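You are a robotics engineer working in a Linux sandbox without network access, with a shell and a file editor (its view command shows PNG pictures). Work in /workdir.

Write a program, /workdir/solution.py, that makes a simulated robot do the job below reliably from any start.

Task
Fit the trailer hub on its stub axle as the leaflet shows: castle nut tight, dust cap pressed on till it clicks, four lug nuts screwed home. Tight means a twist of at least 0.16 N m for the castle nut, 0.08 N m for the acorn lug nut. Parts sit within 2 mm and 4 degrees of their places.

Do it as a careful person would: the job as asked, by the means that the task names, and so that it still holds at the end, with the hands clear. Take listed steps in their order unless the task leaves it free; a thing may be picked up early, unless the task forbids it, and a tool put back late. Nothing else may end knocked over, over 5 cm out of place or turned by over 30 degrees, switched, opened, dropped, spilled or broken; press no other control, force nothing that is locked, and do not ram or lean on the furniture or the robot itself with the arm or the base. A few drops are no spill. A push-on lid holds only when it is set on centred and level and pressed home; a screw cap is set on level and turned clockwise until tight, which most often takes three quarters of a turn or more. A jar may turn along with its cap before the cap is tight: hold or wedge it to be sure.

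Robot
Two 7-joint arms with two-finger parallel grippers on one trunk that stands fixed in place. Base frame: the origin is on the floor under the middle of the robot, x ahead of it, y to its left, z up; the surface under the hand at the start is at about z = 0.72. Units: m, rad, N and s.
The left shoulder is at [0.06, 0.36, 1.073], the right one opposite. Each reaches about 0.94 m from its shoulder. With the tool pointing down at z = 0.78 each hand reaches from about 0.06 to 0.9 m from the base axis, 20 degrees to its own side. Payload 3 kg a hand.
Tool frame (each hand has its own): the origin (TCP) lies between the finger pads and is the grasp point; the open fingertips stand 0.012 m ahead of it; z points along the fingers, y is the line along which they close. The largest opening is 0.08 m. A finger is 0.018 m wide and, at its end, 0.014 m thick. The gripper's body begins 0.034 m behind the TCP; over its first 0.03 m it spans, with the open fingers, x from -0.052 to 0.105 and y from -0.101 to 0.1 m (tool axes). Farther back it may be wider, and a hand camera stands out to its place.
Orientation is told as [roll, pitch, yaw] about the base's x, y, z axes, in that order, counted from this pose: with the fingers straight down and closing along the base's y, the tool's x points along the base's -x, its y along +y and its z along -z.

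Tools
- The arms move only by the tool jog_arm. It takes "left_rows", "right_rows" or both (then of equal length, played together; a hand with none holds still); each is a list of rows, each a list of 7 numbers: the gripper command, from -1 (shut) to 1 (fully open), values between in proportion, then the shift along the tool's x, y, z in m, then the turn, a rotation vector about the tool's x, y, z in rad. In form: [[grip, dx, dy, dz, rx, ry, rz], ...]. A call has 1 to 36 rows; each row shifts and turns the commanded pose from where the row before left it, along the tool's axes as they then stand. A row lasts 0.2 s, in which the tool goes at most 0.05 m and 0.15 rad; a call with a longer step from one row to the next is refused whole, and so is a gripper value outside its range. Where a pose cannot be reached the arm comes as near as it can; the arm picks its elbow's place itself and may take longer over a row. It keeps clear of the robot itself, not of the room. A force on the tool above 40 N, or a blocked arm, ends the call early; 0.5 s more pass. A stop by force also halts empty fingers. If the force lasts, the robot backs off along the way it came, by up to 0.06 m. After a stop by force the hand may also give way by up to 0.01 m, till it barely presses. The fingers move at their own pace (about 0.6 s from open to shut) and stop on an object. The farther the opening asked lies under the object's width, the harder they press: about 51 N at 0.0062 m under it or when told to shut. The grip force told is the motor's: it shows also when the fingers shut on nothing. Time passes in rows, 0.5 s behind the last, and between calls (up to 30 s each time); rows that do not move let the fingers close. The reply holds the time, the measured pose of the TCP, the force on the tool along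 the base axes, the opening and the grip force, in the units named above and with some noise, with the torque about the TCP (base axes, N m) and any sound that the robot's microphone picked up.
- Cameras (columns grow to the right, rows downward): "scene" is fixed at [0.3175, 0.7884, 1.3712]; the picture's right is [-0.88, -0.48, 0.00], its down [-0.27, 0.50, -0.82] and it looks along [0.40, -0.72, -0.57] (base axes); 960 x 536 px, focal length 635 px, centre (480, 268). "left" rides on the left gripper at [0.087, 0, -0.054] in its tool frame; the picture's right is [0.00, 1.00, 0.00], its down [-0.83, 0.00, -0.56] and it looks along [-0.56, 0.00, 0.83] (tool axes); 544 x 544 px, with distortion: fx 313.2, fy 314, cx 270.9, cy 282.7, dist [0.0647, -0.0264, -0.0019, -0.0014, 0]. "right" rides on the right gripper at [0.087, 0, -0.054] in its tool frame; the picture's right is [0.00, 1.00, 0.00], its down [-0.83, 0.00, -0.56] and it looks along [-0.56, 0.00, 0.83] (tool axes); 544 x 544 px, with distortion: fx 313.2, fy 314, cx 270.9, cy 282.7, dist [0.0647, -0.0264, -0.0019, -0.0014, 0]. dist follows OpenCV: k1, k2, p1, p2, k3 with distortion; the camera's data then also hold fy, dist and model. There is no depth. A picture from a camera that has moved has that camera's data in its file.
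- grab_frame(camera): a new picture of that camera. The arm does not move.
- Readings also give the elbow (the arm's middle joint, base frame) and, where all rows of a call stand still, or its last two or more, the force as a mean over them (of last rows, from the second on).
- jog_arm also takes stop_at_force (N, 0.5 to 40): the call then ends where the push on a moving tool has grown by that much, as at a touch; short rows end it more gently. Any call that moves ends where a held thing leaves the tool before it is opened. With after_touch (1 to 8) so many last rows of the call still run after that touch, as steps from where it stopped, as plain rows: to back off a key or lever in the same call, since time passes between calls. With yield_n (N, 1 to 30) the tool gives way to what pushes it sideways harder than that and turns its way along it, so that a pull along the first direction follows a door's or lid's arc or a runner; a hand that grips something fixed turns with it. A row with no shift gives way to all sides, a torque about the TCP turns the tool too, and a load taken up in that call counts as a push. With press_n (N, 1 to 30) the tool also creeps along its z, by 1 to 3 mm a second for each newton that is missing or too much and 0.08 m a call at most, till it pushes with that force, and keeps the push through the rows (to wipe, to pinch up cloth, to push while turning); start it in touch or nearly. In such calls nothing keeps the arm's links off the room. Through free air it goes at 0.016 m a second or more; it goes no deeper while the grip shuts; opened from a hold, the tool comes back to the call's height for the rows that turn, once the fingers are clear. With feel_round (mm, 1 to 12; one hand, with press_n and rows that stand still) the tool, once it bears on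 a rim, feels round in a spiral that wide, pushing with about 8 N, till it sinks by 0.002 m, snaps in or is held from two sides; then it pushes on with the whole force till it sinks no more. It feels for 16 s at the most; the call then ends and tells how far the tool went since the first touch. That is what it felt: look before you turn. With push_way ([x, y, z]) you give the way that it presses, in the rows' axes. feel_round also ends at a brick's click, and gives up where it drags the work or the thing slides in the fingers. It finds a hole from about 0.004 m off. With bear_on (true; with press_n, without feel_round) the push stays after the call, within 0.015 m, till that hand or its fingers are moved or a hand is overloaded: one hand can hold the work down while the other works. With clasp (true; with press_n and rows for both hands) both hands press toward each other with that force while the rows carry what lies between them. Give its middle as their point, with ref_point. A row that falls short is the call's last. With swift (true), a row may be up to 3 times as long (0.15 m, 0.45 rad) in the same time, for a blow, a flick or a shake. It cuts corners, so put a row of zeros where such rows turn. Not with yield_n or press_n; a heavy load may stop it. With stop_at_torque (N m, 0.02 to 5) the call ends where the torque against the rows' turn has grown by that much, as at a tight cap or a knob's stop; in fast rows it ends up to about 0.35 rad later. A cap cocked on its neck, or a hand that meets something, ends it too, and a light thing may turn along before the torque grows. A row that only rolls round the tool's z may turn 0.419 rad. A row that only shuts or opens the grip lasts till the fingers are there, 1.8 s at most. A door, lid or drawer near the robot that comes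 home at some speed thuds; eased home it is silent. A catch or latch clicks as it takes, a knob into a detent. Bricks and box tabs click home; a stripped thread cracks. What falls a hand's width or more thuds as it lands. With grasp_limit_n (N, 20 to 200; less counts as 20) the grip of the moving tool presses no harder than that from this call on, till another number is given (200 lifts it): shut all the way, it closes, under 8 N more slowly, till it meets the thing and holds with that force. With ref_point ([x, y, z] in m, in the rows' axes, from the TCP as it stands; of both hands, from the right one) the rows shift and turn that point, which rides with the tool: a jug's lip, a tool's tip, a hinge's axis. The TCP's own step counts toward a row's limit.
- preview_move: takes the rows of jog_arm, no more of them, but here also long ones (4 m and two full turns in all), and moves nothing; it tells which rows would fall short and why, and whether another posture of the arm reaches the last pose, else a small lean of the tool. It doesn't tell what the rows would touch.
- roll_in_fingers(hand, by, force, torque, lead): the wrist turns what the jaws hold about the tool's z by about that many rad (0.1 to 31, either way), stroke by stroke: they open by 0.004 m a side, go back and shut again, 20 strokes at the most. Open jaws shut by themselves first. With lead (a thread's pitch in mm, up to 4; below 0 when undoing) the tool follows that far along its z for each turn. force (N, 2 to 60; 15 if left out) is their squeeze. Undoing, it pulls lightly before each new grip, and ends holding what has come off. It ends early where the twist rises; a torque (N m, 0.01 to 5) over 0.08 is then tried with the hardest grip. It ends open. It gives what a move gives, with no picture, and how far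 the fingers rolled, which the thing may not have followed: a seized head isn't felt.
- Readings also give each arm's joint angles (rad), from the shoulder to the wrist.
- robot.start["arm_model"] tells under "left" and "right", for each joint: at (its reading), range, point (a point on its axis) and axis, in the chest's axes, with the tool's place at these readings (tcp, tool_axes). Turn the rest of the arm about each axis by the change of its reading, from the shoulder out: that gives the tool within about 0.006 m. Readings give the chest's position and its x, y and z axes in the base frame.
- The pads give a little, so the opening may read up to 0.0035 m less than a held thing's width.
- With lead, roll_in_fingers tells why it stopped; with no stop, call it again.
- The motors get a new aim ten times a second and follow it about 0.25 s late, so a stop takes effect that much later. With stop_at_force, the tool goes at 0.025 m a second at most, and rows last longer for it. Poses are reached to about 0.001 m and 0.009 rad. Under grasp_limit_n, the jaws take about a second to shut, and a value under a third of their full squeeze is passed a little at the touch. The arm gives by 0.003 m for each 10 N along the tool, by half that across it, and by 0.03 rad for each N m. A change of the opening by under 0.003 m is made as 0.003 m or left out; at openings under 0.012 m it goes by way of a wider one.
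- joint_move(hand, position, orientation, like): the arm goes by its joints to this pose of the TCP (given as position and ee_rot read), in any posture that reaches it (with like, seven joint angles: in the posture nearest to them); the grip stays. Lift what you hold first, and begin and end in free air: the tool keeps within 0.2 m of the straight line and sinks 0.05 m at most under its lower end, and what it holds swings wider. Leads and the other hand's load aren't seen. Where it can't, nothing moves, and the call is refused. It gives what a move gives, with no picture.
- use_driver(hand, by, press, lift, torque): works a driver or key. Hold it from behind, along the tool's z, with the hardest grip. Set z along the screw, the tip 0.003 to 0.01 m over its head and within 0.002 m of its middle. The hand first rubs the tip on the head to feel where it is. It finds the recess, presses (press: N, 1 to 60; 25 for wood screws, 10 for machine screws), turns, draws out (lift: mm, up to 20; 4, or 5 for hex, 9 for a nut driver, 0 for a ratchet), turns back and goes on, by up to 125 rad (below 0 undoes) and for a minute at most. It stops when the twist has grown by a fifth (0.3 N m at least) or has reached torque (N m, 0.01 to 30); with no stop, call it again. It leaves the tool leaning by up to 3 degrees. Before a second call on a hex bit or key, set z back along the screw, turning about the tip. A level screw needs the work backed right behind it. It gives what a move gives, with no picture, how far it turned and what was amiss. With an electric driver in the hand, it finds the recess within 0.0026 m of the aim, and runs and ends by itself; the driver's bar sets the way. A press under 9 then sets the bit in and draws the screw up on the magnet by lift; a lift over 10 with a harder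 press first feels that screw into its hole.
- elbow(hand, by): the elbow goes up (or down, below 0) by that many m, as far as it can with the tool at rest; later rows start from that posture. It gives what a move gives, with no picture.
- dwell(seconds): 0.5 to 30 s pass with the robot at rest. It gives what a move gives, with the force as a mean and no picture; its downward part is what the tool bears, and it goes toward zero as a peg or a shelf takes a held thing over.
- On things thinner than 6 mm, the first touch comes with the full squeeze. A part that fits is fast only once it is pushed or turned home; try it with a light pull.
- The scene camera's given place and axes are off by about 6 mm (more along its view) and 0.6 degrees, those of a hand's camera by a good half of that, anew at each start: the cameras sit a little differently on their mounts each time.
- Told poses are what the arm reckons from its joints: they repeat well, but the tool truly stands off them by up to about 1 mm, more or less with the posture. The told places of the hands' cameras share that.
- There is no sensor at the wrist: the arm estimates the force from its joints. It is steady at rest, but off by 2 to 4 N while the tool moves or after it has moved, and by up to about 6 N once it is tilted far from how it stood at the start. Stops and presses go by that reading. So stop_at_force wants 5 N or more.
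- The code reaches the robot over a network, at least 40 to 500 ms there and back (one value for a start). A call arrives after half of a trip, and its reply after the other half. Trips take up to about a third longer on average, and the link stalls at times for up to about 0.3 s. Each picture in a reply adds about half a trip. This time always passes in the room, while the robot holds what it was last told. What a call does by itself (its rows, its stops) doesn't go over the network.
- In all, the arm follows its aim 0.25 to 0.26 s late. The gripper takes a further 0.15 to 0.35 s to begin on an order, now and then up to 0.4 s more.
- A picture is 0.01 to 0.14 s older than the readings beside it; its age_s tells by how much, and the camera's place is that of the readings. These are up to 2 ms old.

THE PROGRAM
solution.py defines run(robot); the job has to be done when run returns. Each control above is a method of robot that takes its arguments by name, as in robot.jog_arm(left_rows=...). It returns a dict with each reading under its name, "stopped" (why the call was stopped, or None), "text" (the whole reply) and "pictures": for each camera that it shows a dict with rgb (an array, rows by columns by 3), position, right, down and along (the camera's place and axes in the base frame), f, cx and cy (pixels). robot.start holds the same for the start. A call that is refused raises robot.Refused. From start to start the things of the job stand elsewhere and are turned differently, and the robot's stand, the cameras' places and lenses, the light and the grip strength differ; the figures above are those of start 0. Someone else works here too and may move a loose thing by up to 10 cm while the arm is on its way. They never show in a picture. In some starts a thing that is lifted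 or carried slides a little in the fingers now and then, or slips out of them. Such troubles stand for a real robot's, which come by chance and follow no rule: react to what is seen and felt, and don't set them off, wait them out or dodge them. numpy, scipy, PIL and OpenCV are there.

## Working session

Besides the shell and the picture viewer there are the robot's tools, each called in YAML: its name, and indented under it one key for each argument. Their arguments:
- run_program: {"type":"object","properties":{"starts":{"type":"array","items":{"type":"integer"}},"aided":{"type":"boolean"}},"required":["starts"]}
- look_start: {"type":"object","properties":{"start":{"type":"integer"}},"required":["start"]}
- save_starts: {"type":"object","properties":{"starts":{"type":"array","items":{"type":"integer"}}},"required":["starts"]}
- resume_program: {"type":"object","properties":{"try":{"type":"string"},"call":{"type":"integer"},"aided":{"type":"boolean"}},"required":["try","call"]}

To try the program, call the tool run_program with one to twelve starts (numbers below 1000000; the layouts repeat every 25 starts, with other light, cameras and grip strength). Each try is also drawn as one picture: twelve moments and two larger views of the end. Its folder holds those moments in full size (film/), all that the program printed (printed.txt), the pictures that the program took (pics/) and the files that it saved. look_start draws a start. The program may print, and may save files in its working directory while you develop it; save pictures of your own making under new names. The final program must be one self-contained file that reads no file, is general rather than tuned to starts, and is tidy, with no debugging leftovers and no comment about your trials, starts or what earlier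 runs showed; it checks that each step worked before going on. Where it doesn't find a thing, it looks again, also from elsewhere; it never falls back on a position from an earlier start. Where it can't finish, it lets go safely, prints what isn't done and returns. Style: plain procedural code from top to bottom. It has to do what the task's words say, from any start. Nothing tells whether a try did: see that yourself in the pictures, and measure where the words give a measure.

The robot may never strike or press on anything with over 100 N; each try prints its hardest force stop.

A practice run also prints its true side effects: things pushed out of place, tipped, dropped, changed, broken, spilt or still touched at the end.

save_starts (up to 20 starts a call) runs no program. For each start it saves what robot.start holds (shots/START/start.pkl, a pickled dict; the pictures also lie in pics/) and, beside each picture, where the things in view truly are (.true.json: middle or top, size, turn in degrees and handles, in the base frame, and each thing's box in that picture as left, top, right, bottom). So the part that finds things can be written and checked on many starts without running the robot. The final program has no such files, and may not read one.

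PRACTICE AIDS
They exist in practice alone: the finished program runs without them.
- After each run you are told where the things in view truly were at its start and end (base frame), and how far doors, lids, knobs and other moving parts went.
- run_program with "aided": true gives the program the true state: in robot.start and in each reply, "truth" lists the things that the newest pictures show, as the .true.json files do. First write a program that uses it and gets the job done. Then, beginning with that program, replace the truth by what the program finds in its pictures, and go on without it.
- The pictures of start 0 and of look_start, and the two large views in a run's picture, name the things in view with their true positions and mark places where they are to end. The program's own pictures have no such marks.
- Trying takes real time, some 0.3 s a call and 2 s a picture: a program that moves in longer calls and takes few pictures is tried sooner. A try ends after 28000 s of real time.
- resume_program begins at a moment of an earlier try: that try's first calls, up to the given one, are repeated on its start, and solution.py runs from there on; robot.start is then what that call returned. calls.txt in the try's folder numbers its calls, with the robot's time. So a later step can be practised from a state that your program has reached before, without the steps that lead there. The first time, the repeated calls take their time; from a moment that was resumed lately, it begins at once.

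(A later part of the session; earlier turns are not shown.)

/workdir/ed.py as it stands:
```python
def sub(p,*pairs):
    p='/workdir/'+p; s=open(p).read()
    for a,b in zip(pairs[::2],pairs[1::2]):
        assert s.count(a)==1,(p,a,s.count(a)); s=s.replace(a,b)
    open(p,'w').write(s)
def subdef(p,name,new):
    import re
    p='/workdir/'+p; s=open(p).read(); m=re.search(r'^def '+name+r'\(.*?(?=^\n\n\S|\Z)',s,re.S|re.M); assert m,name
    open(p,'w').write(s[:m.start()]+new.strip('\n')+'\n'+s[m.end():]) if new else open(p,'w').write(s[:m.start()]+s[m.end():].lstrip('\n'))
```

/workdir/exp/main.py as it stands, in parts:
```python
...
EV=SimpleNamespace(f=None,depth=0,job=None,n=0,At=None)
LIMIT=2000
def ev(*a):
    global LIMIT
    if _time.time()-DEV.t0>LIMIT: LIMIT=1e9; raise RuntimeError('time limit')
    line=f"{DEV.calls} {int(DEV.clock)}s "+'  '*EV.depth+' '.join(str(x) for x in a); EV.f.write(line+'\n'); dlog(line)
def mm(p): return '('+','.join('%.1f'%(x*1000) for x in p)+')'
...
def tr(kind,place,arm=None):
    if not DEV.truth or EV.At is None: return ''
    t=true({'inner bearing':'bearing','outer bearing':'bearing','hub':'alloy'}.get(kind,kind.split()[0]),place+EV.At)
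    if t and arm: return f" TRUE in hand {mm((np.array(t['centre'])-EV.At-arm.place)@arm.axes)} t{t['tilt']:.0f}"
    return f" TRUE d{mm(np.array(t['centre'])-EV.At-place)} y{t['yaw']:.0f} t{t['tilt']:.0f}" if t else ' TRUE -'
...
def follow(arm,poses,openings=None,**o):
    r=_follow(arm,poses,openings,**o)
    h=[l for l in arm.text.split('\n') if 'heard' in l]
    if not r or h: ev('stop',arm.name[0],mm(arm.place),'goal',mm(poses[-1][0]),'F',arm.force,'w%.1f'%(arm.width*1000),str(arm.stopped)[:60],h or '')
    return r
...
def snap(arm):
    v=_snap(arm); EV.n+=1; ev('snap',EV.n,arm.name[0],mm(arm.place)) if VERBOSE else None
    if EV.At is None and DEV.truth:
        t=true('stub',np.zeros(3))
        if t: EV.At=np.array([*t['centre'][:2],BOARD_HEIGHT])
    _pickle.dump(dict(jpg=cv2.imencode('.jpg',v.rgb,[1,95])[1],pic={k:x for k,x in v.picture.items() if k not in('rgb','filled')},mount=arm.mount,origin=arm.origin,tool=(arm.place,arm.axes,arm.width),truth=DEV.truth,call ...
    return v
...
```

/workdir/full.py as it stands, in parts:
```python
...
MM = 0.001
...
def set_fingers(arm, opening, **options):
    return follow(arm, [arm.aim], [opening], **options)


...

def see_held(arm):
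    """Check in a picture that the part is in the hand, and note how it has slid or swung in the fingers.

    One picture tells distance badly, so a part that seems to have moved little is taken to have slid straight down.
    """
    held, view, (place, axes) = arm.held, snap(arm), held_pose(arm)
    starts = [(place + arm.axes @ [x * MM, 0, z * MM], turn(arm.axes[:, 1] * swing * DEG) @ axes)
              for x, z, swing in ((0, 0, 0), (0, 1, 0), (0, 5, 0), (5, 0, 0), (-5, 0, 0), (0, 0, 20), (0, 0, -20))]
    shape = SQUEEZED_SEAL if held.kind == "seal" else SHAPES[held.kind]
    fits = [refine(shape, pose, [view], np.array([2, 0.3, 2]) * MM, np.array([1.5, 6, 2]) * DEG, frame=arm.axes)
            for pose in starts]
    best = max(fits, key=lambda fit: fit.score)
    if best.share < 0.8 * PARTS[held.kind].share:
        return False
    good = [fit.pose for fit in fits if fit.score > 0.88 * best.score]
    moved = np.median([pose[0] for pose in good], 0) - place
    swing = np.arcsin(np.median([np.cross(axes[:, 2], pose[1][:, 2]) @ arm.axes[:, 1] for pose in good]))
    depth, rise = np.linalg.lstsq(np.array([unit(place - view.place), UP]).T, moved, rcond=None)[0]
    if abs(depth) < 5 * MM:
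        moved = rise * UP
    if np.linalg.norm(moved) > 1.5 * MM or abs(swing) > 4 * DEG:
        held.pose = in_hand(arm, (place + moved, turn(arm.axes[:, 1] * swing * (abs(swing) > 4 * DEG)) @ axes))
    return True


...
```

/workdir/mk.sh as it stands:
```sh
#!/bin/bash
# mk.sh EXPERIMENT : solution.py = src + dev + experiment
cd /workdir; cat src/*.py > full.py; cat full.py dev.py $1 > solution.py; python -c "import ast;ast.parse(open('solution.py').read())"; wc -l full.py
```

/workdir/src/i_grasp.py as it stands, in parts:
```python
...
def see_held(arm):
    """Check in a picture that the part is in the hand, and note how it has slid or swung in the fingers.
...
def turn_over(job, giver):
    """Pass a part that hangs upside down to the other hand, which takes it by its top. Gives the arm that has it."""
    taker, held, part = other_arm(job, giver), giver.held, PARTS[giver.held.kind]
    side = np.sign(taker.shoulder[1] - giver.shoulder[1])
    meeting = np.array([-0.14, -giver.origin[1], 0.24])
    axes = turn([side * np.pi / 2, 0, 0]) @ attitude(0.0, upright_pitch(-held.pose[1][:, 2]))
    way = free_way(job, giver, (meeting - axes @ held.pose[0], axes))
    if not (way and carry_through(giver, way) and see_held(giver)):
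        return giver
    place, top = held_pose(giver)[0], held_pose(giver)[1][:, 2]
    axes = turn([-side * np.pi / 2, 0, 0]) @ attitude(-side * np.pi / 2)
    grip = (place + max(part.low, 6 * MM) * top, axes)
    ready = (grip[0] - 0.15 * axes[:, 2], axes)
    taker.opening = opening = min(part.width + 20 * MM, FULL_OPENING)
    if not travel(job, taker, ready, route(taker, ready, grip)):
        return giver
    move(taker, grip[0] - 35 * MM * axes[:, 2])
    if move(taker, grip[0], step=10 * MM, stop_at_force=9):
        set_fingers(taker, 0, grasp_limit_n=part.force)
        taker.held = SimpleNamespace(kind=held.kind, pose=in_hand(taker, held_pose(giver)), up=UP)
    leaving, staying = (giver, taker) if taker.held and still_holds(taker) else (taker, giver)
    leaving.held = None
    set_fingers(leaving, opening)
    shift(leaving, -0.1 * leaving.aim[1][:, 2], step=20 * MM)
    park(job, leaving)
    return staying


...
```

```bash
cd /workdir && for s in 138 143; do awk '/> turn_over/{p=1} p{print} /< turn_over/{p=0}' runs/029_start$s/ev.txt | sed 's/  */ /g; s/ was .* sh / sh /; s/ sc.*//' | grep -v "> turn_over" | cut -c1-70 | awk '{$2=""; printf "%s |", $0} /< turn_over/{print ""}' | sed 's/way [0-9 ]*|/way|/g; s/see_held //g' | cut -c1-260; done; grep "^31[1-5] " runs/029_start138/log.txt | cut -c1-400 | tail -2
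```

```text
111  way|122  < turn_over = L |
203  way|205  dust cap False sh 0.14 0.14 0.14 0.14 0.14 0.06 0.14 |205  < turn_over = L |
226  way|228  dust cap False sh 0.10 0.14 0.10 0.14 0.15 0.08 0.12 |228  < turn_over = L |
251  way|253  dust cap True sh 0.21 0.21 0.18 0.21 0.21 0.21 0.20 |262  < turn_over = L |
306  way|315  stop r (-116.0,-142.9,238.5) goal (-59.7,-185.7,240.0) F [-0. |317  < turn_over = L |
339  way|341  castle nut True sh 0.19 0.15 0.14 0.12 0.15 0.07 0.1 |350  < turn_over = R |
405  way|416  < turn_over = L |
438  way|440  outer bearing True sh 0.18 0.24 0.24 0.14 0.24 0.15 |449  < turn_over = R |
493  way|504  < turn_over = R |
550  way|552  inner bearing True sh 0.20 0.21 0.21 0.21 0.21 0.03 |561  < turn_over = R |
111  way|122  < turn_over = L |
155  way|157  dust cap True sh 0.20 0.20 0.09 0.19 0.20 0.19 0.19 |166  < turn_over = L |
210  way|221  < turn_over = L |
256  way|258  castle nut True sh 0.17 0.12 0.08 0.11 0.06 0.08 0.1 |267  < turn_over = R |
313  way|324  < turn_over = L |
346  way|348  outer bearing True sh 0.25 0.26 0.24 0.15 0.24 0.25 |357  < turn_over = R |
401  way|412  < turn_over = R |
447  way|449  inner bearing True sh 0.28 0.28 0.27 0.27 0.26 0.28 |458  < turn_over = L |
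314 522.4 jog_arm r n=1  p[0.6274, -0.0025, 0.9709] r[1.572, 0.001, 0.904] F[-0.3, 1.3, -1.9] T[0.23, 0.03, 0.02] w0.0501 g0.2 q[-0.103, 1.318, 0.794, 0.89, 0.593, 1.913, -0.401]  
315 523.8 jog_arm r n=6  p[0.6501, -0.0219, 0.9705] r[1.567, 0.002, 0.906] F[-0.5, 1.5, -2.4] T[0.24, 0.07, 0.17] w0.0501 g0.1 q[0.021, 1.517, 0.843, 0.445, 0.55, 2.1, -0.279]  ['right hand out of reach, approached as far as the arm can: row 2 (row 2: the arm is stretched; short by 0.005 m and 0.0 rad)']
```

```bash
cd /workdir && python - <<'E'
from ed import *
sub('src/i_grasp.py','''    if not (way and carry_through(giver, way) and see_held(giver)):
        return giver
''','''    if not (way and carry_through(giver, way)):
        return giver
    see_held(giver)
''')
E
cp exp/main.py exp/drop.py && cat >> exp/drop.py <<'E'
MAX_SEARCHES=6; LIMIT=5000
DROPS={}; RNG=None; _carry=carry_through
def carry_through(arm,poses):
    global RNG
    RNG=RNG or np.random.default_rng(int(abs(arm.robot.start['left_position'][0])*1e4)); k=arm.held.kind
    if len(poses)>7 and DROPS.get(k,0)<(4 if k=='lug nut' else 1) and RNG.random()<0.7 and (k!='lug nut' or len(EV.job.fitted)==7):
        DROPS[k]=DROPS.get(k,0)+1; n=int(len(poses)*RNG.random()**0.7); o=arm.opening; P=(poses+poses[-1:]*3)[:n+3]
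        follow(arm,P,[o]*max(n-1,0)+[arm.width+10*MM]*(len(P)-max(n-1,0))); set_fingers(arm,o); robot=arm.robot; robot.grab_frame(camera='scene'); snap(arm)
        ev('DROPPED',k,n,'of',len(poses),mm(arm.place),tr(k,arm.place)); return False
    return _carry(arm,poses)
_make_job=make_job
def make_job(robot):
    EV.job=_make_job(robot); return EV.job
def screw_home(*a): raise RuntimeError('first nut is on')
E
./mk.sh exp/drop.py
```

```text
1720 full.py
```

run_program:
  starts: [150,151,153,154,157,159,160,161]
  aided: true

```text
start 150: the program ran to its end; ended at 763 s after 486 calls; force stops 0; side effects: none; picture: runs/030_start150/film.png
truly, at the start (base frame, m): grease seal middle [0.66, 0.335, 0.743], turned -90.0 degrees; taper bearing middle [0.66, 0.415, 0.747], turned -90.0 degrees; taper bearing middle [0.66, 0.005, 0.747], turned -90.0 degrees; alloy trailer hub middle [0.767, 0.431, 0.77], turned 88.0 degrees; spindle washer middle [0.66, -0.075, 0.741], turned -90.0 degrees; castle nut middle [0.754, -0.161, 0.739], turned -112.0 degrees; dust cap middle [0.833, -0.142, 0.75], turned 135.0 degrees; acorn lug nut middle [0.874, 0.171, 0.742], turned 5.0 degrees; acorn lug nut middle [0.746, -0.084, 0.742], turned -153.0 degrees; acorn lug nut middle [0.661, 0.181, 0.742], turned -85.0 degrees; acorn lug nut middle [0.643, 0.076, 0.742], turned 53.0 degrees; stub axle middle [0.765, 0.17, 0.795], turned -90.0 degrees; trailer hub board middle [0.755, 0.17, 0.734], turned -90.0 degrees
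truly, at the end (base frame, m): taper bearing middle [0.765, 0.17, 0.835], turned -2.0 degrees; alloy trailer hub middle [0.765, 0.171, 0.801], turned 180.0 degrees; spindle washer middle [0.788, -0.021, 0.733], turned -70.0 degrees; castle nut middle [0.754, -0.161, 0.739], turned -112.0 degrees; dust cap middle [0.833, -0.142, 0.75], turned 135.0 degrees; acorn lug nut middle [0.611, 0.279, 0.742], turned 79.0 degrees; acorn lug nut middle [0.746, -0.084, 0.742], turned -153.0 degrees; acorn lug nut middle [0.661, 0.181, 0.742], turned -79.0 degrees; acorn lug nut middle [0.643, 0.076, 0.742], turned 53.0 degrees
seal 258 ok; inner 306 ok; hub 427 ok; outer 523 ok; washer 755 FAILED; Not done: washer, castle nut, dust cap, lug nut, lug nut, lug nut, lug nut
calls 486 clock 762.6 real 860

start 151: the program ran to its end; ended at 728 s after 510 calls; force stops 0; side effects: none; picture: runs/030_start151/film.png
truly, at the start (base frame, m): grease seal middle [0.66, 0.185, 0.743], turned -90.0 degrees; taper bearing middle [0.66, 0.265, 0.747], turned -90.0 degrees; taper bearing middle [0.66, -0.145, 0.747], turned -90.0 degrees; alloy trailer hub middle [0.855, 0.219, 0.77], turned 17.0 degrees; spindle washer middle [0.66, -0.225, 0.741], turned -90.0 degrees; castle nut middle [0.578, -0.349, 0.734], turned -49.0 degrees; dust cap middle [0.785, -0.283, 0.75], turned -105.0 degrees; acorn lug nut middle [0.56, 0.017, 0.73], turned -164.0 degrees; acorn lug nut middle [0.609, -0.21, 0.742], turned -30.0 degrees; acorn lug nut middle [0.592, -0.121, 0.742], turned 0.0 degrees; acorn lug nut middle [0.898, -0.229, 0.742], turned 91.0 degrees; stub axle middle [0.765, 0.02, 0.795], turned -90.0 degrees; trailer hub board middle [0.755, 0.02,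 0.734], turned -90.0 degrees
truly, at the end (base frame, m): grease seal middle [0.766, 0.018, 0.769], turned -4.0 degrees; taper bearing middle [0.66, -0.145, 0.747], turned -90.0 degrees; alloy trailer hub middle [0.855, 0.219, 0.77], turned 17.0 degrees; castle nut middle [0.578, -0.349, 0.734], turned -49.0 degrees; dust cap middle [0.785, -0.283, 0.75], turned -105.0 degrees; acorn lug nut middle [0.898, -0.229, 0.742], turned 91.0 degrees; stub axle middle [0.765, 0.02, 0.795], turned -90.0 degrees; trailer hub board middle [0.755, 0.02, 0.734], turned -90.0 degrees; trailer hub leaflet middle [1.054, -0.075, 0.853], turned -86.0 degrees
^^^^
  File "solution.py", line 1295, in fetch
    search(job)
    ~~~~~~^^^^^
  File "solution.py", line 1850, in search
    if EV.searches>MAX_SEARCHES: raise RuntimeError('too many searches')
                                 ^^^^^^^^^^^^^^^^^^^^^^^^^^^^^^^^^^^^^^^
RuntimeError: too many searches

calls 510 clock 727.7 real 732

start 153: the program ran to its end; ended at 806 s after 577 calls; force stops 0; side effects: none; picture: runs/030_start153/film.png
truly, at the start (base frame, m): grease seal middle [0.71, 0.285, 0.743], turned -90.0 degrees; taper bearing middle [0.71, 0.365, 0.747], turned -90.0 degrees; taper bearing middle [0.71, -0.045, 0.747], turned -90.0 degrees; alloy trailer hub middle [0.82, 0.289, 0.77], turned -51.0 degrees; spindle washer middle [0.71, -0.125, 0.741], turned -90.0 degrees; castle nut middle [0.641, 0.038, 0.739], turned -123.0 degrees; dust cap middle [0.624, -0.208, 0.747], turned 4.0 degrees; acorn lug nut middle [0.694, 0.111, 0.742], turned 12.0 degrees; acorn lug nut middle [0.907, -0.123, 0.742], turned -75.0 degrees; acorn lug nut middle [0.653, -0.031, 0.742], turned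 -113.0 degrees; acorn lug nut middle [0.77, -0.23, 0.742], turned 106.0 degrees; stub axle middle [0.815, 0.12, 0.795], turned -90.0 degrees; trailer hub board middle [0.805, 0.12, 0.734], turned -90.0 degrees
truly, at the end (base frame, m): grease seal middle [0.718, 0.287, 0.744], turned -133.0 degrees; taper bearing middle [0.71, 0.365, 0.747], turned -90.0 degrees; taper bearing middle [0.71, -0.045, 0.747], turned -90.0 degrees; alloy trailer hub middle [0.82, 0.289, 0.77], turned -51.0 degrees; spindle washer middle [0.71, -0.125, 0.741], turned -90.0 degrees; castle nut middle [0.641, 0.038, 0.739], turned -123.0 degrees; dust cap middle [0.624, -0.208, 0.747], turned 4.0 degrees; acorn lug nut middle [0.694, 0.111, 0.742], turned 12.0 degrees; acorn lug nut middle [0.659, 0.17, 0.742], turned -90.0 degrees; acorn lug nut middle [0.653, -0.032, 0.742], turned -113.0 degrees; acorn lug nut middle [0.77, -0.23, 0.742], turned 106.0 degrees
seal 798 FAILED; Not done: seal, inner bearing, hub, outer bearing, washer, castle nut, dust cap, lug nut, lug nut, lug nut, lug nut
calls 577 clock 805.6 real 834

start 154: the program ran to its end; ended at 882 s after 590 calls; force stops 0; side effects: none; picture: runs/030_start154/film.png
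truly, at the start (base frame, m): grease seal middle [0.66, 0.385, 0.743], turned -90.0 degrees; taper bearing middle [0.66, 0.465, 0.747], turned -90.0 degrees; taper bearing middle [0.66, 0.055, 0.747], turned -90.0 degrees; alloy trailer hub middle [0.786, 0.487, 0.77], turned 35.0 degrees; spindle washer middle [0.66, -0.025, 0.741], turned -90.0 degrees; castle nut middle [0.852, -0.059, 0.739], turned 83.0 degrees; dust cap middle [0.574, 0.189, 0.747], turned 51.0 degrees; acorn lug nut middle [0.576, -0.155, 0.731], turned 71.0 degrees; acorn lug nut middle [0.812, 0.1, 0.742], turned 11.0 degrees; acorn lug nut middle [0.706, -0.07, 0.742], turned -101.0 degrees; acorn lug nut middle [0.663, 0.263, 0.742], turned -66.0 degrees
truly, at the end (base frame, m): taper bearing middle [0.765, 0.22, 0.776], turned -27.0 degrees; taper bearing middle [0.663, 0.046, 0.748], turned 36.0 degrees; alloy trailer hub middle [0.765, 0.22, 0.801], turned 179.0 degrees; spindle washer middle [0.66, -0.025, 0.741], turned -90.0 degrees; castle nut middle [0.852, -0.059, 0.739], turned 83.0 degrees; dust cap middle [0.574, 0.188, 0.747], turned 50.0 degrees; acorn lug nut middle [0.576, -0.155, 0.731], turned 71.0 degrees; acorn lug nut middle [0.79, 0.071, 0.742], turned -60.0 degrees; acorn lug nut middle [0.706, -0.07, 0.742], turned -101.0 degrees; acorn lug nut middle [0.663, 0.263, 0.742], turned -66.0 degrees; stub axle middle [0.765, 0.22, 0.795], turned -90.0 degrees
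seal 299 ok; inner 390 ok; hub 506 ok; outer 872 FAILED; Not done: outer bearing, washer, castle nut, dust cap, lug nut, lug nut, lug nut, lug nut
calls 590 clock 881.5 real 903

start 157: the program ran to its end; ended at 478 s after 314 calls; force stops 0; side effects: none; picture: runs/030_start157/film.png
truly, at the start (base frame, m): grease seal middle [0.66, 0.285, 0.743], turned -90.0 degrees; taper bearing middle [0.66, 0.365, 0.747], turned -90.0 degrees; taper bearing middle [0.66, -0.045, 0.747], turned -90.0 degrees; alloy trailer hub middle [0.832, 0.388, 0.77], turned 69.0 degrees; spindle washer middle [0.66, -0.125, 0.741], turned -90.0 degrees; castle nut middle [0.787, -0.262, 0.727], turned -111.0 degrees; dust cap middle [0.671, -0.208, 0.75], turned -87.0 degrees; acorn lug nut middle [0.827, -0.196, 0.742], turned -110.0 degrees; acorn lug nut middle [0.599, -0.119, 0.742], turned 90.0 degrees; acorn lug nut middle [0.72, 0.237, 0.742], turned -50.0 degrees; acorn lug nut middle [0.715, 0.005, 0.742], turned -27.0 degrees; stub axle middle [0.765, 0.12, 0.795], turned -90.0 degrees; trailer hub board middle [0.755, 0.12, 0.734], turned -90.0 degrees
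truly, at the end (base frame, m): grease seal middle [0.72, 0.128, 0.745], turned 34.0 degrees; taper bearing middle [0.66, -0.045, 0.747], turned -90.0 degrees; alloy trailer hub middle [0.832, 0.388, 0.77], turned 69.0 degrees; spindle washer middle [0.66, -0.125, 0.741], turned -90.0 degrees; castle nut middle [0.787, -0.262, 0.727], turned -111.0 degrees; dust cap middle [0.671, -0.208, 0.75], turned -87.0 degrees; acorn lug nut middle [0.827, -0.196, 0.742], turned -110.0 degrees; acorn lug nut middle [0.599, -0.119, 0.742], turned 90.0 degrees; acorn lug nut middle [0.72, 0.237, 0.742], turned -50.0 degrees; acorn lug nut middle [0.715, 0.005, 0.742], turned -27.0 degrees
seal 469 FAILED; Not done: seal, inner bearing, hub, outer bearing, washer, castle nut, dust cap, lug nut, lug nut, lug nut, lug nut
calls 314 clock 477.6 real 549

start 159: the program ran to its end; ended at 678 s after 424 calls; force stops 0; side effects: none; picture: runs/030_start159/film.png
truly, at the start (base frame, m): grease seal middle [0.66, 0.185, 0.743], turned -90.0 degrees; taper bearing middle [0.66, 0.265, 0.747], turned -90.0 degrees; taper bearing middle [0.66, -0.145, 0.747], turned -90.0 degrees; alloy trailer hub middle [0.779, 0.177, 0.77], turned 84.0 degrees; spindle washer middle [0.66, -0.225, 0.741], turned -90.0 degrees; castle nut middle [0.598, -0.182, 0.739], turned -47.0 degrees; dust cap middle [0.606, -0.307, 0.75], turned -105.0 degrees; acorn lug nut middle [0.82, -0.116, 0.742], turned -101.0 degrees; acorn lug nut middle [0.71, -0.108, 0.742], turned -168.0 degrees; acorn lug nut middle [0.852, -0.314, 0.742], turned 31.0 degrees; acorn lug nut middle [0.858, -0.209, 0.742], turned -54.0 degrees; stub axle middle [0.765, 0.02, 0.795], turned -90.0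 degrees; trailer hub board middle [0.755, 0.02, 0.734], turned -90.0 degrees
truly, at the end (base frame, m): grease seal middle [0.765, 0.022, 0.769], turned -59.0 degrees; taper bearing middle [0.66, 0.265, 0.747], turned -90.0 degrees; alloy trailer hub middle [0.779, 0.177, 0.77], turned 84.0 degrees; acorn lug nut middle [0.82, -0.116, 0.742], turned -101.0 degrees; acorn lug nut middle [0.852, -0.314, 0.742], turned 31.0 degrees
seal 671 FAILED; Not done: seal, inner bearing, hub, outer bearing, washer, castle nut, dust cap, lug nut, lug nut, lug nut, lug nut
calls 424 clock 678.0 real 665

start 160: the program ran to its end; ended at 1327 s after 887 calls; force stops 0; side effects: axle cap on the floor; picture: runs/030_start160/film.png
truly, at the start (base frame, m): grease seal middle [0.66, 0.235, 0.743], turned -90.0 degrees; taper bearing middle [0.66, 0.315, 0.747], turned -90.0 degrees; taper bearing middle [0.66, -0.095, 0.747], turned -90.0 degrees; alloy trailer hub middle [0.832, 0.347, 0.77], turned -23.0 degrees; spindle washer middle [0.66, -0.175, 0.741], turned -90.0 degrees; castle nut middle [0.723, -0.138, 0.739], turned -100.0 degrees; dust cap middle [0.616, -0.313, 0.745], turned -46.0 degrees; acorn lug nut middle [0.804, 0.247, 0.742], turned -42.0 degrees; acorn lug nut middle [0.643, -0.004, 0.742], turned 80.0 degrees; acorn lug nut middle [0.894, -0.135, 0.742], turned -77.0 degrees; acorn lug nut middle [0.823, -0.074, 0.742], turned 28.0 degrees
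truly, at the end (base frame, m): taper bearing middle [0.765, 0.071, 0.835], turned -25.0 degrees; alloy trailer hub middle [0.765, 0.071, 0.801], turned 0.0 degrees; spindle washer middle [0.765, 0.071, 0.843], turned -61.0 degrees; castle nut middle [0.765, 0.07, 0.853], turned -60.0 degrees; acorn lug nut middle [0.804, 0.247, 0.742], turned -42.0 degrees; acorn lug nut middle [0.643, -0.004, 0.742], turned 80.0 degrees; acorn lug nut middle [0.894, -0.135, 0.742], turned -77.0 degrees; acorn lug nut middle [0.605, 0.061, 0.742], turned -24.0 degrees
seal 283 ok; inner 361 ok; hub 458 ok; outer 546 ok; washer 632 ok; castle 879 ok; dust 1301 FAILED; Not done: dust cap, lug nut, lug nut, lug nut, lug nut
calls 887 clock 1326.8 real 1789

start 161: the program ran to its end; ended at 937 s after 659 calls; force stops 0; side effects: none; picture: runs/030_start161/film.png
truly, at the start (base frame, m): grease seal middle [0.66, 0.185, 0.743], turned -90.0 degrees; taper bearing middle [0.66, 0.265, 0.747], turned -90.0 degrees; taper bearing middle [0.66, -0.145, 0.747], turned -90.0 degrees; alloy trailer hub middle [0.792, 0.184, 0.77], turned -177.0 degrees; spindle washer middle [0.66, -0.225, 0.741], turned -90.0 degrees; castle nut middle [0.763, -0.302, 0.739], turned -151.0 degrees; dust cap middle [0.621, -0.068, 0.75], turned -112.0 degrees; acorn lug nut middle [0.725, -0.104, 0.742], turned 42.0 degrees; acorn lug nut middle [0.611, -0.324, 0.742], turned -137.0 degrees; acorn lug nut middle [0.828, -0.281, 0.742], turned 8.0 degrees; acorn lug nut middle [0.895, -0.172, 0.742], turned 107.0 degrees; stub axle middle [0.765, 0.02, 0.795], turned -90.0 degrees; trailer hub board middle [0.755, 0.02, 0.734], turned -90.0 degrees
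truly, at the end (base frame, m): taper bearing middle [0.765, 0.02, 0.835], turned -10.0 degrees; alloy trailer hub middle [0.765, 0.02, 0.801], turned -89.0 degrees; castle nut middle [0.763, -0.302, 0.739], turned -151.0 degrees; dust cap middle [0.621, -0.068, 0.75], turned -112.0 degrees; acorn lug nut middle [0.611, -0.324, 0.742], turned -137.0 degrees; acorn lug nut middle [0.828, -0.281, 0.742], turned 8.0 degrees
seal 344 ok; inner 438 ok; hub 547 ok; outer 590 ok; washer 928 FAILED; Not done: washer, castle nut, dust cap, lug nut, lug nut, lug nut, lug nut
calls 659 clock 937.0 real 967
```

```bash
cd /workdir; ls; ls runs | tail -30; wc -l src/*.py
```

```text
__pycache__
base.py
corr30.pkl
dev.py
ds.py
ed.py
exp
full.py
full_old.py
geo.py
lay.py
lg.sh
mk.sh
mont.py
odd.py
pics
recal.pkl
runs
sheet.py
shots
sight.pkl
solution.py
src
src_bak_025
src_bak_1650
start0
t1.py
t10.py
t11.py
t12.py
t13.py
t14.py
t15.py
t16.py
t17.py
t18.py
t19.py
t2.py
t20.py
t21.py
t22.py
t23.py
t24.py
t25.py
t26.py
t27.py
t28.py
t29.py
t3.py
t30.py
t31.py
t4.py
t5.py
t6.py
t7.py
t8.py
t9.py
t_a.txt
tune.py
v
vw.py
024_start118
024_start120
024_start124
025_start127
025_start130
025_start131
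025_start133
025_start137
025_start138
025_start141
025_start143
026_start131
026_start133
026_start141
027_start131
027_start133
027_start141
028_start131
028_start133
029_start131
029_start138
029_start143
030_start150
030_start151
030_start153
030_start154
030_start157
030_start159
030_start160
030_start161
   65 src/a_head.py
  136 src/b_motion.py
  157 src/c_plan.py
  162 src/d_camera.py
   83 src/e_shapes.py
  102 src/f_fit.py
  138 src/g_find.py
  107 src/h_things.py
  362 src/i_grasp.py
  190 src/j_mount.py
  153 src/k_lugs.py
   65 src/l_run.py
 1720 total
```

```bash
cd /workdir; cat exp/drop.py; cat exp/main.py; cat mk.sh; cat ed.py
```

```text
# ---- dev harness round the real program
import functools as _ft, traceback as _tb, copy as _copy
EV=SimpleNamespace(f=None,depth=0,job=None,n=0,At=None)
LIMIT=2000
def ev(*a):
    global LIMIT
    if _time.time()-DEV.t0>LIMIT: LIMIT=1e9; raise RuntimeError('time limit')
    line=f"{DEV.calls} {int(DEV.clock)}s "+'  '*EV.depth+' '.join(str(x) for x in a); EV.f.write(line+'\n'); dlog(line)
def mm(p): return '('+','.join('%.1f'%(x*1000) for x in p)+')'
def pstr(pose):
    z=pose[1][:,2]; return mm(pose[0])+' tilt%.0f dir%.0f'%(np.degrees(np.arccos(np.clip(z[2],-1,1))),np.degrees(np.arctan2(z[1],z[0])))
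def tr(kind,place,arm=None):
    if not DEV.truth or EV.At is None: return ''
    t=true({'inner bearing':'bearing','outer bearing':'bearing','hub':'alloy'}.get(kind,kind.split()[0]),place+EV.At)
    if t and arm: return f" TRUE in hand {mm((np.array(t['centre'])-EV.At-arm.place)@arm.axes)} t{t['tilt']:.0f}"
    return f" TRUE d{mm(np.array(t['centre'])-EV.At-place)} y{t['yaw']:.0f} t{t['tilt']:.0f}" if t else ' TRUE -'
def desc(x):
    if isinstance(x,SimpleNamespace):
        if hasattr(x,'todo'): return ''
        if hasattr(x,'robot'): return x.name[0].upper()
        if hasattr(x,'options'): return f"plan[{x.thing.kind} {mm(x.thing.pose[0])} {x.arm.name[0].upper()} m={getattr(x,'mounting',None)} c={x.cost:.2f}]"
        if hasattr(x,'share'): return f"fit[{pstr(x.pose)} sh{x.share:.2f} sc{x.score:.0f}]"
        if hasattr(x,'solids'): return f"{x.kind}{pstr(x.pose)}"+tr(x.kind,x.pose[0])
        if hasattr(x,'opening'): return f"grasp[{mm(x.pose[0])} pitch{np.degrees(np.arcsin(x.pose[1][2,0])):.0f} o{x.opening*1000:.0f} c{x.cost:.2f}]"
        return '.'
    if isinstance(x,np.ndarray): return mm(x) if x.shape==(3,) else '#'
    if isinstance(x,(list,tuple)): return '['+(desc(x[0]) if len(x)!=2 and len(x) else ' '.join(desc(y) for y in x))+(f' x{len(x)}' if len(x)>2 else '')+']'
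    if isinstance(x,(float,np.floating)): return '%.4f'%x
    return str(x)[:20]
def wrap(name,enter=True):
    f=globals()[name]
    @_ft.wraps(f)
    def g(*a,**k):
        args=' '.join(desc(x) for x in a)
        if enter: ev('>',name,args)
        EV.depth+=1; t=_time.process_time()
        try: r=f(*a,**k)
        finally: EV.depth-=1
        t=_time.process_time()-t
        ev('<',name,'' if enter else args,'=',desc(r),f'cpu{t:.0f}' if t>3 else ''); return r
    globals()[name]=g
for _n in 'search inspect pick_up set_down recover fetch carry_out clear_behind_axle put_on_axle tighten_castle_nut press_cap_home bring_home look_on_spindle turn_over fit_on_axle set_nut_on_stud screw_home turn_hub push_down'.split(): wrap(_n)
for _n in 'is_seated calibrate bring_over lower_onto lowest_height look_at_stud reach_stud run_down_nut tighten_nut'.split(): wrap(_n,False)
_refine=refine; LAST=[]
def refine(*a,**k):
    r=_refine(*a,**k); LAST.append(r); return r
_see_held=see_held
def see_held(arm):
    LAST.clear(); before=arm.held.pose; r=_see_held(arm); b=max(LAST,key=lambda f:f.score); p=in_hand(arm,b.pose)
    ev('see_held',arm.held.kind,r,'was',mm(before[0]),'up%.0f'%np.degrees(upright_pitch(before[1][:,2])),'fit',mm(p[0]),'up%.0f'%np.degrees(upright_pitch(p[1][:,2])),'sh',' '.join('%.2f'%f.share for f in LAST),'sc%.0f'%b.score,'w%.1f'%(arm.width*1000),tr(arm.held.kind,arm.place+arm.axes@arm.held.pose[0],arm) if arm.held else ''); return r
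INSP=[None]; _inspect=inspect
def inspect(job,arm,thing):
    INSP[0]=thing.pose; return _inspect(job,arm,thing)
_best_fit=best_fit
def best_fit(kind,views,poses,rounds=0):
    r=_best_fit(kind,views,poses,rounds)
    if rounds>1: ev('close',kind,desc(r),len(views),'views',tr(kind,r.pose[0]))
    return r
_fit_upright=fit_upright
def fit_upright(kind,views,place,heights):
    r=_fit_upright(kind,views,place,heights); ev('upright',kind,desc(r),'yaw%.0f'%np.degrees(np.arctan2(r.pose[1][1,0],r.pose[1][0,0])),len(views),'views',tr(kind,r.pose[0])); return r
_recognise=recognise
def recognise(job,views,tiles):
    n=len(job.loose); _recognise(job,views,tiles)
    for t in job.loose[n:]: ev('found',desc(t))
    ev('lacking',[k for k in PARTS if lacking(job,k)],len(views),'views')
_follow=follow
def follow(arm,poses,openings=None,**o):
    r=_follow(arm,poses,openings,**o)
    h=[l for l in arm.text.split('\n') if 'heard' in l]
    if not r or h: ev('stop',arm.name[0],mm(arm.place),'goal',mm(poses[-1][0]),'F',arm.force,'w%.1f'%(arm.width*1000),str(arm.stopped)[:60],h or '')
    return r
_true_up=true_up
def true_up(arm,share):
    EV.errs.append(mm(arm.place-arm.aim[0])); _true_up(arm,share)
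EV.errs=[]; _lower_onto=lower_onto
def lower_onto(arm,*a):
    EV.errs=[]; r=_lower_onto(arm,*a); ev('steer',*EV.errs[-4:],'end',mm(arm.place+arm.axes@arm.held.pose[0])); return r
_can_follow=can_follow
def can_follow(arm,poses):
    r=_can_follow(arm,poses)
    if not r: ev('cannot',arm.name[0],mm(poses[-1][0]))
    return r
_free_way=free_way
def free_way(job,arm,goal,*a,**k):
    w=_free_way(job,arm,goal,*a,**k)
    if arm.held and w: ev('way',' '.join('%.0f'%(p[0][2]*1000) for p in w))
    if not w: ev('noway',arm.name[0],mm(goal[0]))
    return w
_snap=snap
def snap(arm):
    v=_snap(arm); EV.n+=1; ev('snap',EV.n,arm.name[0],mm(arm.place)) if VERBOSE else None
    if EV.At is None and DEV.truth:
        t=true('stub',np.zeros(3))
        if t: EV.At=np.array([*t['centre'][:2],BOARD_HEIGHT])
    _pickle.dump(dict(jpg=cv2.imencode('.jpg',v.rgb,[1,95])[1],pic={k:x for k,x in v.picture.items() if k not in('rgb','filled')},mount=arm.mount,origin=arm.origin,tool=(arm.place,arm.axes,arm.width),truth=DEV.truth,call=DEV.calls,held=arm.held,At=EV.At),open('views/%04d.pkl'%DEV.calls,'wb'))
    return v
VERBOSE=False
_search=search; EV.searches=0; MAX_SEARCHES=3
def search(job,near=None,views=()):
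    EV.searches+=near is None
    if EV.searches>MAX_SEARCHES: raise RuntimeError('too many searches')
    return _search(job,near,views)
def checkpoint(job,tag):
    job.left.robot.dwell(seconds=0.5); r=job.left.robot; job.left.robot=job.right.robot=None
    _pickle.dump((job,EV.At),open('ck_%d.pkl'%DEV.calls,'wb')); job.left.robot=job.right.robot=r; ev('CHECKPOINT',tag)
_fit_on_axle=fit_on_axle
def fit_on_axle(job,kind):
    checkpoint(job,kind); r=_fit_on_axle(job,kind); print(kind.split()[0],int(DEV.clock),'ok' if r else 'FAILED',end='; '); return r
_fit_lug_nuts=fit_lug_nuts
def fit_lug_nuts(job):
    checkpoint(job,'lugs'); return _fit_lug_nuts(job)
_run=run; RESUME=None
def run(robot):
    robot=Spy(robot); EV.f=open('ev.txt','w',buffering=1); _os.makedirs('views',exist_ok=True)
    try:
        if RESUME:
            job,EV.At=_pickle.load(open(RESUME,'rb')); job.left.robot=job.right.robot=robot
            print('done' if do_steps(job) else 'NOT DONE',job.todo)
        else: _run(robot)
    except Exception: print(_tb.format_exc()[-300:]); ev(_tb.format_exc())
    print('calls',DEV.calls,'clock',DEV.clock,'real',int(_time.time()-DEV.t0))
MAX_SEARCHES=6; LIMIT=5000
DROPS={}; RNG=None; _carry=carry_through
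def carry_through(arm,poses):
    global RNG
    RNG=RNG or np.random.default_rng(int(abs(arm.robot.start['left_position'][0])*1e4)); k=arm.held.kind
    if len(poses)>7 and DROPS.get(k,0)<(4 if k=='lug nut' else 1) and RNG.random()<0.7 and (k!='lug nut' or len(EV.job.fitted)==7):
        DROPS[k]=DROPS.get(k,0)+1; n=int(len(poses)*RNG.random()**0.7); o=arm.opening; P=(poses+poses[-1:]*3)[:n+3]
        follow(arm,P,[o]*max(n-1,0)+[arm.width+10*MM]*(len(P)-max(n-1,0))); set_fingers(arm,o); robot=arm.robot; robot.grab_frame(camera='scene'); snap(arm)
        ev('DROPPED',k,n,'of',len(poses),mm(arm.place),tr(k,arm.place)); return False
    return _carry(arm,poses)
_make_job=make_job
def make_job(robot):
    EV.job=_make_job(robot); return EV.job
def screw_home(*a): raise RuntimeError('first nut is on')
# ---- dev harness round the real program
import functools as _ft, traceback as _tb, copy as _copy
EV=SimpleNamespace(f=None,depth=0,job=None,n=0,At=None)
LIMIT=2000
def ev(*a):
    global LIMIT
    if _time.time()-DEV.t0>LIMIT: LIMIT=1e9; raise RuntimeError('time limit')
    line=f"{DEV.calls} {int(DEV.clock)}s "+'  '*EV.depth+' '.join(str(x) for x in a); EV.f.write(line+'\n'); dlog(line)
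def mm(p): return '('+','.join('%.1f'%(x*1000) for x in p)+')'
def pstr(pose):
    z=pose[1][:,2]; return mm(pose[0])+' tilt%.0f dir%.0f'%(np.degrees(np.arccos(np.clip(z[2],-1,1))),np.degrees(np.arctan2(z[1],z[0])))
def tr(kind,place,arm=None):
    if not DEV.truth or EV.At is None: return ''
    t=true({'inner bearing':'bearing','outer bearing':'bearing','hub':'alloy'}.get(kind,kind.split()[0]),place+EV.At)
    if t and arm: return f" TRUE in hand {mm((np.array(t['centre'])-EV.At-arm.place)@arm.axes)} t{t['tilt']:.0f}"
    return f" TRUE d{mm(np.array(t['centre'])-EV.At-place)} y{t['yaw']:.0f} t{t['tilt']:.0f}" if t else ' TRUE -'
def desc(x):
    if isinstance(x,SimpleNamespace):
        if hasattr(x,'todo'): return ''
        if hasattr(x,'robot'): return x.name[0].upper()
        if hasattr(x,'options'): return f"plan[{x.thing.kind} {mm(x.thing.pose[0])} {x.arm.name[0].upper()} m={getattr(x,'mounting',None)} c={x.cost:.2f}]"
        if hasattr(x,'share'): return f"fit[{pstr(x.pose)} sh{x.share:.2f} sc{x.score:.0f}]"
        if hasattr(x,'solids'): return f"{x.kind}{pstr(x.pose)}"+tr(x.kind,x.pose[0])
        if hasattr(x,'opening'): return f"grasp[{mm(x.pose[0])} pitch{np.degrees(np.arcsin(x.pose[1][2,0])):.0f} o{x.opening*1000:.0f} c{x.cost:.2f}]"
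        return '.'
    if isinstance(x,np.ndarray): return mm(x) if x.shape==(3,) else '#'
    if isinstance(x,(list,tuple)): return '['+(desc(x[0]) if len(x)!=2 and len(x) else ' '.join(desc(y) for y in x))+(f' x{len(x)}' if len(x)>2 else '')+']'
    if isinstance(x,(float,np.floating)): return '%.4f'%x
    return str(x)[:20]
def wrap(name,enter=True):
    f=globals()[name]
    @_ft.wraps(f)
    def g(*a,**k):
        args=' '.join(desc(x) for x in a)
        if enter: ev('>',name,args)
        EV.depth+=1; t=_time.process_time()
        try: r=f(*a,**k)
        finally: EV.depth-=1
        t=_time.process_time()-t
        ev('<',name,'' if enter else args,'=',desc(r),f'cpu{t:.0f}' if t>3 else ''); return r
    globals()[name]=g
for _n in 'search inspect pick_up set_down recover fetch carry_out clear_behind_axle put_on_axle tighten_castle_nut press_cap_home bring_home look_on_spindle turn_over fit_on_axle set_nut_on_stud screw_home turn_hub push_down'.split(): wrap(_n)
for _n in 'is_seated calibrate bring_over lower_onto lowest_height look_at_stud reach_stud run_down_nut tighten_nut'.split(): wrap(_n,False)
_refine=refine; LAST=[]
def refine(*a,**k):
    r=_refine(*a,**k); LAST.append(r); return r
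_see_held=see_held
def see_held(arm):
    LAST.clear(); before=arm.held.pose; r=_see_held(arm); b=max(LAST,key=lambda f:f.score); p=in_hand(arm,b.pose)
    ev('see_held',arm.held.kind,r,'was',mm(before[0]),'up%.0f'%np.degrees(upright_pitch(before[1][:,2])),'fit',mm(p[0]),'up%.0f'%np.degrees(upright_pitch(p[1][:,2])),'sh',' '.join('%.2f'%f.share for f in LAST),'sc%.0f'%b.score,'w%.1f'%(arm.width*1000),tr(arm.held.kind,arm.place+arm.axes@arm.held.pose[0],arm) if arm.held else ''); return r
INSP=[None]; _inspect=inspect
def inspect(job,arm,thing):
    INSP[0]=thing.pose; return _inspect(job,arm,thing)
_best_fit=best_fit
def best_fit(kind,views,poses,rounds=0):
    r=_best_fit(kind,views,poses,rounds)
    if rounds>1: ev('close',kind,desc(r),len(views),'views',tr(kind,r.pose[0]))
    return r
_fit_upright=fit_upright
def fit_upright(kind,views,place,heights):
    r=_fit_upright(kind,views,place,heights); ev('upright',kind,desc(r),'yaw%.0f'%np.degrees(np.arctan2(r.pose[1][1,0],r.pose[1][0,0])),len(views),'views',tr(kind,r.pose[0])); return r
_recognise=recognise
def recognise(job,views,tiles):
    n=len(job.loose); _recognise(job,views,tiles)
    for t in job.loose[n:]: ev('found',desc(t))
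    ev('lacking',[k for k in PARTS if lacking(job,k)],len(views),'views')
_follow=follow
def follow(arm,poses,openings=None,**o):
    r=_follow(arm,poses,openings,**o)
    h=[l for l in arm.text.split('\n') if 'heard' in l]
    if not r or h: ev('stop',arm.name[0],mm(arm.place),'goal',mm(poses[-1][0]),'F',arm.force,'w%.1f'%(arm.width*1000),str(arm.stopped)[:60],h or '')
    return r
_true_up=true_up
def true_up(arm,share):
    EV.errs.append(mm(arm.place-arm.aim[0])); _true_up(arm,share)
EV.errs=[]; _lower_onto=lower_onto
def lower_onto(arm,*a):
    EV.errs=[]; r=_lower_onto(arm,*a); ev('steer',*EV.errs[-4:],'end',mm(arm.place+arm.axes@arm.held.pose[0])); return r
_can_follow=can_follow
def can_follow(arm,poses):
    r=_can_follow(arm,poses)
    if not r: ev('cannot',arm.name[0],mm(poses[-1][0]))
    return r
_free_way=free_way
def free_way(job,arm,goal,*a,**k):
    w=_free_way(job,arm,goal,*a,**k)
    if arm.held and w: ev('way',' '.join('%.0f'%(p[0][2]*1000) for p in w))
    if not w: ev('noway',arm.name[0],mm(goal[0]))
    return w
_snap=snap
def snap(arm):
    v=_snap(arm); EV.n+=1; ev('snap',EV.n,arm.name[0],mm(arm.place)) if VERBOSE else None
    if EV.At is None and DEV.truth:
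        t=true('stub',np.zeros(3))
        if t: EV.At=np.array([*t['centre'][:2],BOARD_HEIGHT])
    _pickle.dump(dict(jpg=cv2.imencode('.jpg',v.rgb,[1,95])[1],pic={k:x for k,x in v.picture.items() if k not in('rgb','filled')},mount=arm.mount,origin=arm.origin,tool=(arm.place,arm.axes,arm.width),truth=DEV.truth,call=DEV.calls,held=arm.held,At=EV.At),open('views/%04d.pkl'%DEV.calls,'wb'))
    return v
VERBOSE=False
_search=search; EV.searches=0; MAX_SEARCHES=3
def search(job,near=None,views=()):
    EV.searches+=near is None
    if EV.searches>MAX_SEARCHES: raise RuntimeError('too many searches')
    return _search(job,near,views)
def checkpoint(job,tag):
    job.left.robot.dwell(seconds=0.5); r=job.left.robot; job.left.robot=job.right.robot=None
    _pickle.dump((job,EV.At),open('ck_%d.pkl'%DEV.calls,'wb')); job.left.robot=job.right.robot=r; ev('CHECKPOINT',tag)
_fit_on_axle=fit_on_axle
def fit_on_axle(job,kind):
    checkpoint(job,kind); r=_fit_on_axle(job,kind); print(kind.split()[0],int(DEV.clock),'ok' if r else 'FAILED',end='; '); return r
_fit_lug_nuts=fit_lug_nuts
def fit_lug_nuts(job):
    checkpoint(job,'lugs'); return _fit_lug_nuts(job)
_run=run; RESUME=None
def run(robot):
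    robot=Spy(robot); EV.f=open('ev.txt','w',buffering=1); _os.makedirs('views',exist_ok=True)
    try:
        if RESUME:
            job,EV.At=_pickle.load(open(RESUME,'rb')); job.left.robot=job.right.robot=robot
            print('done' if do_steps(job) else 'NOT DONE',job.todo)
        else: _run(robot)
    except Exception: print(_tb.format_exc()[-300:]); ev(_tb.format_exc())
    print('calls',DEV.calls,'clock',DEV.clock,'real',int(_time.time()-DEV.t0))
#!/bin/bash
# mk.sh EXPERIMENT : solution.py = src + dev + experiment
cd /workdir; cat src/*.py > full.py; cat full.py dev.py $1 > solution.py; python -c "import ast;ast.parse(open('solution.py').read())"; wc -l full.py
def sub(p,*pairs):
    p='/workdir/'+p; s=open(p).read()
    for a,b in zip(pairs[::2],pairs[1::2]):
        assert s.count(a)==1,(p,a,s.count(a)); s=s.replace(a,b)
    open(p,'w').write(s)
def subdef(p,name,new):
    import re
    p='/workdir/'+p; s=open(p).read(); m=re.search(r'^def '+name+r'\(.*?(?=^\n\n\S|\Z)',s,re.S|re.M); assert m,name
    open(p,'w').write(s[:m.start()]+new.strip('\n')+'\n'+s[m.end():]) if new else open(p,'w').write(s[:m.start()]+s[m.end():].lstrip('\n'))
```

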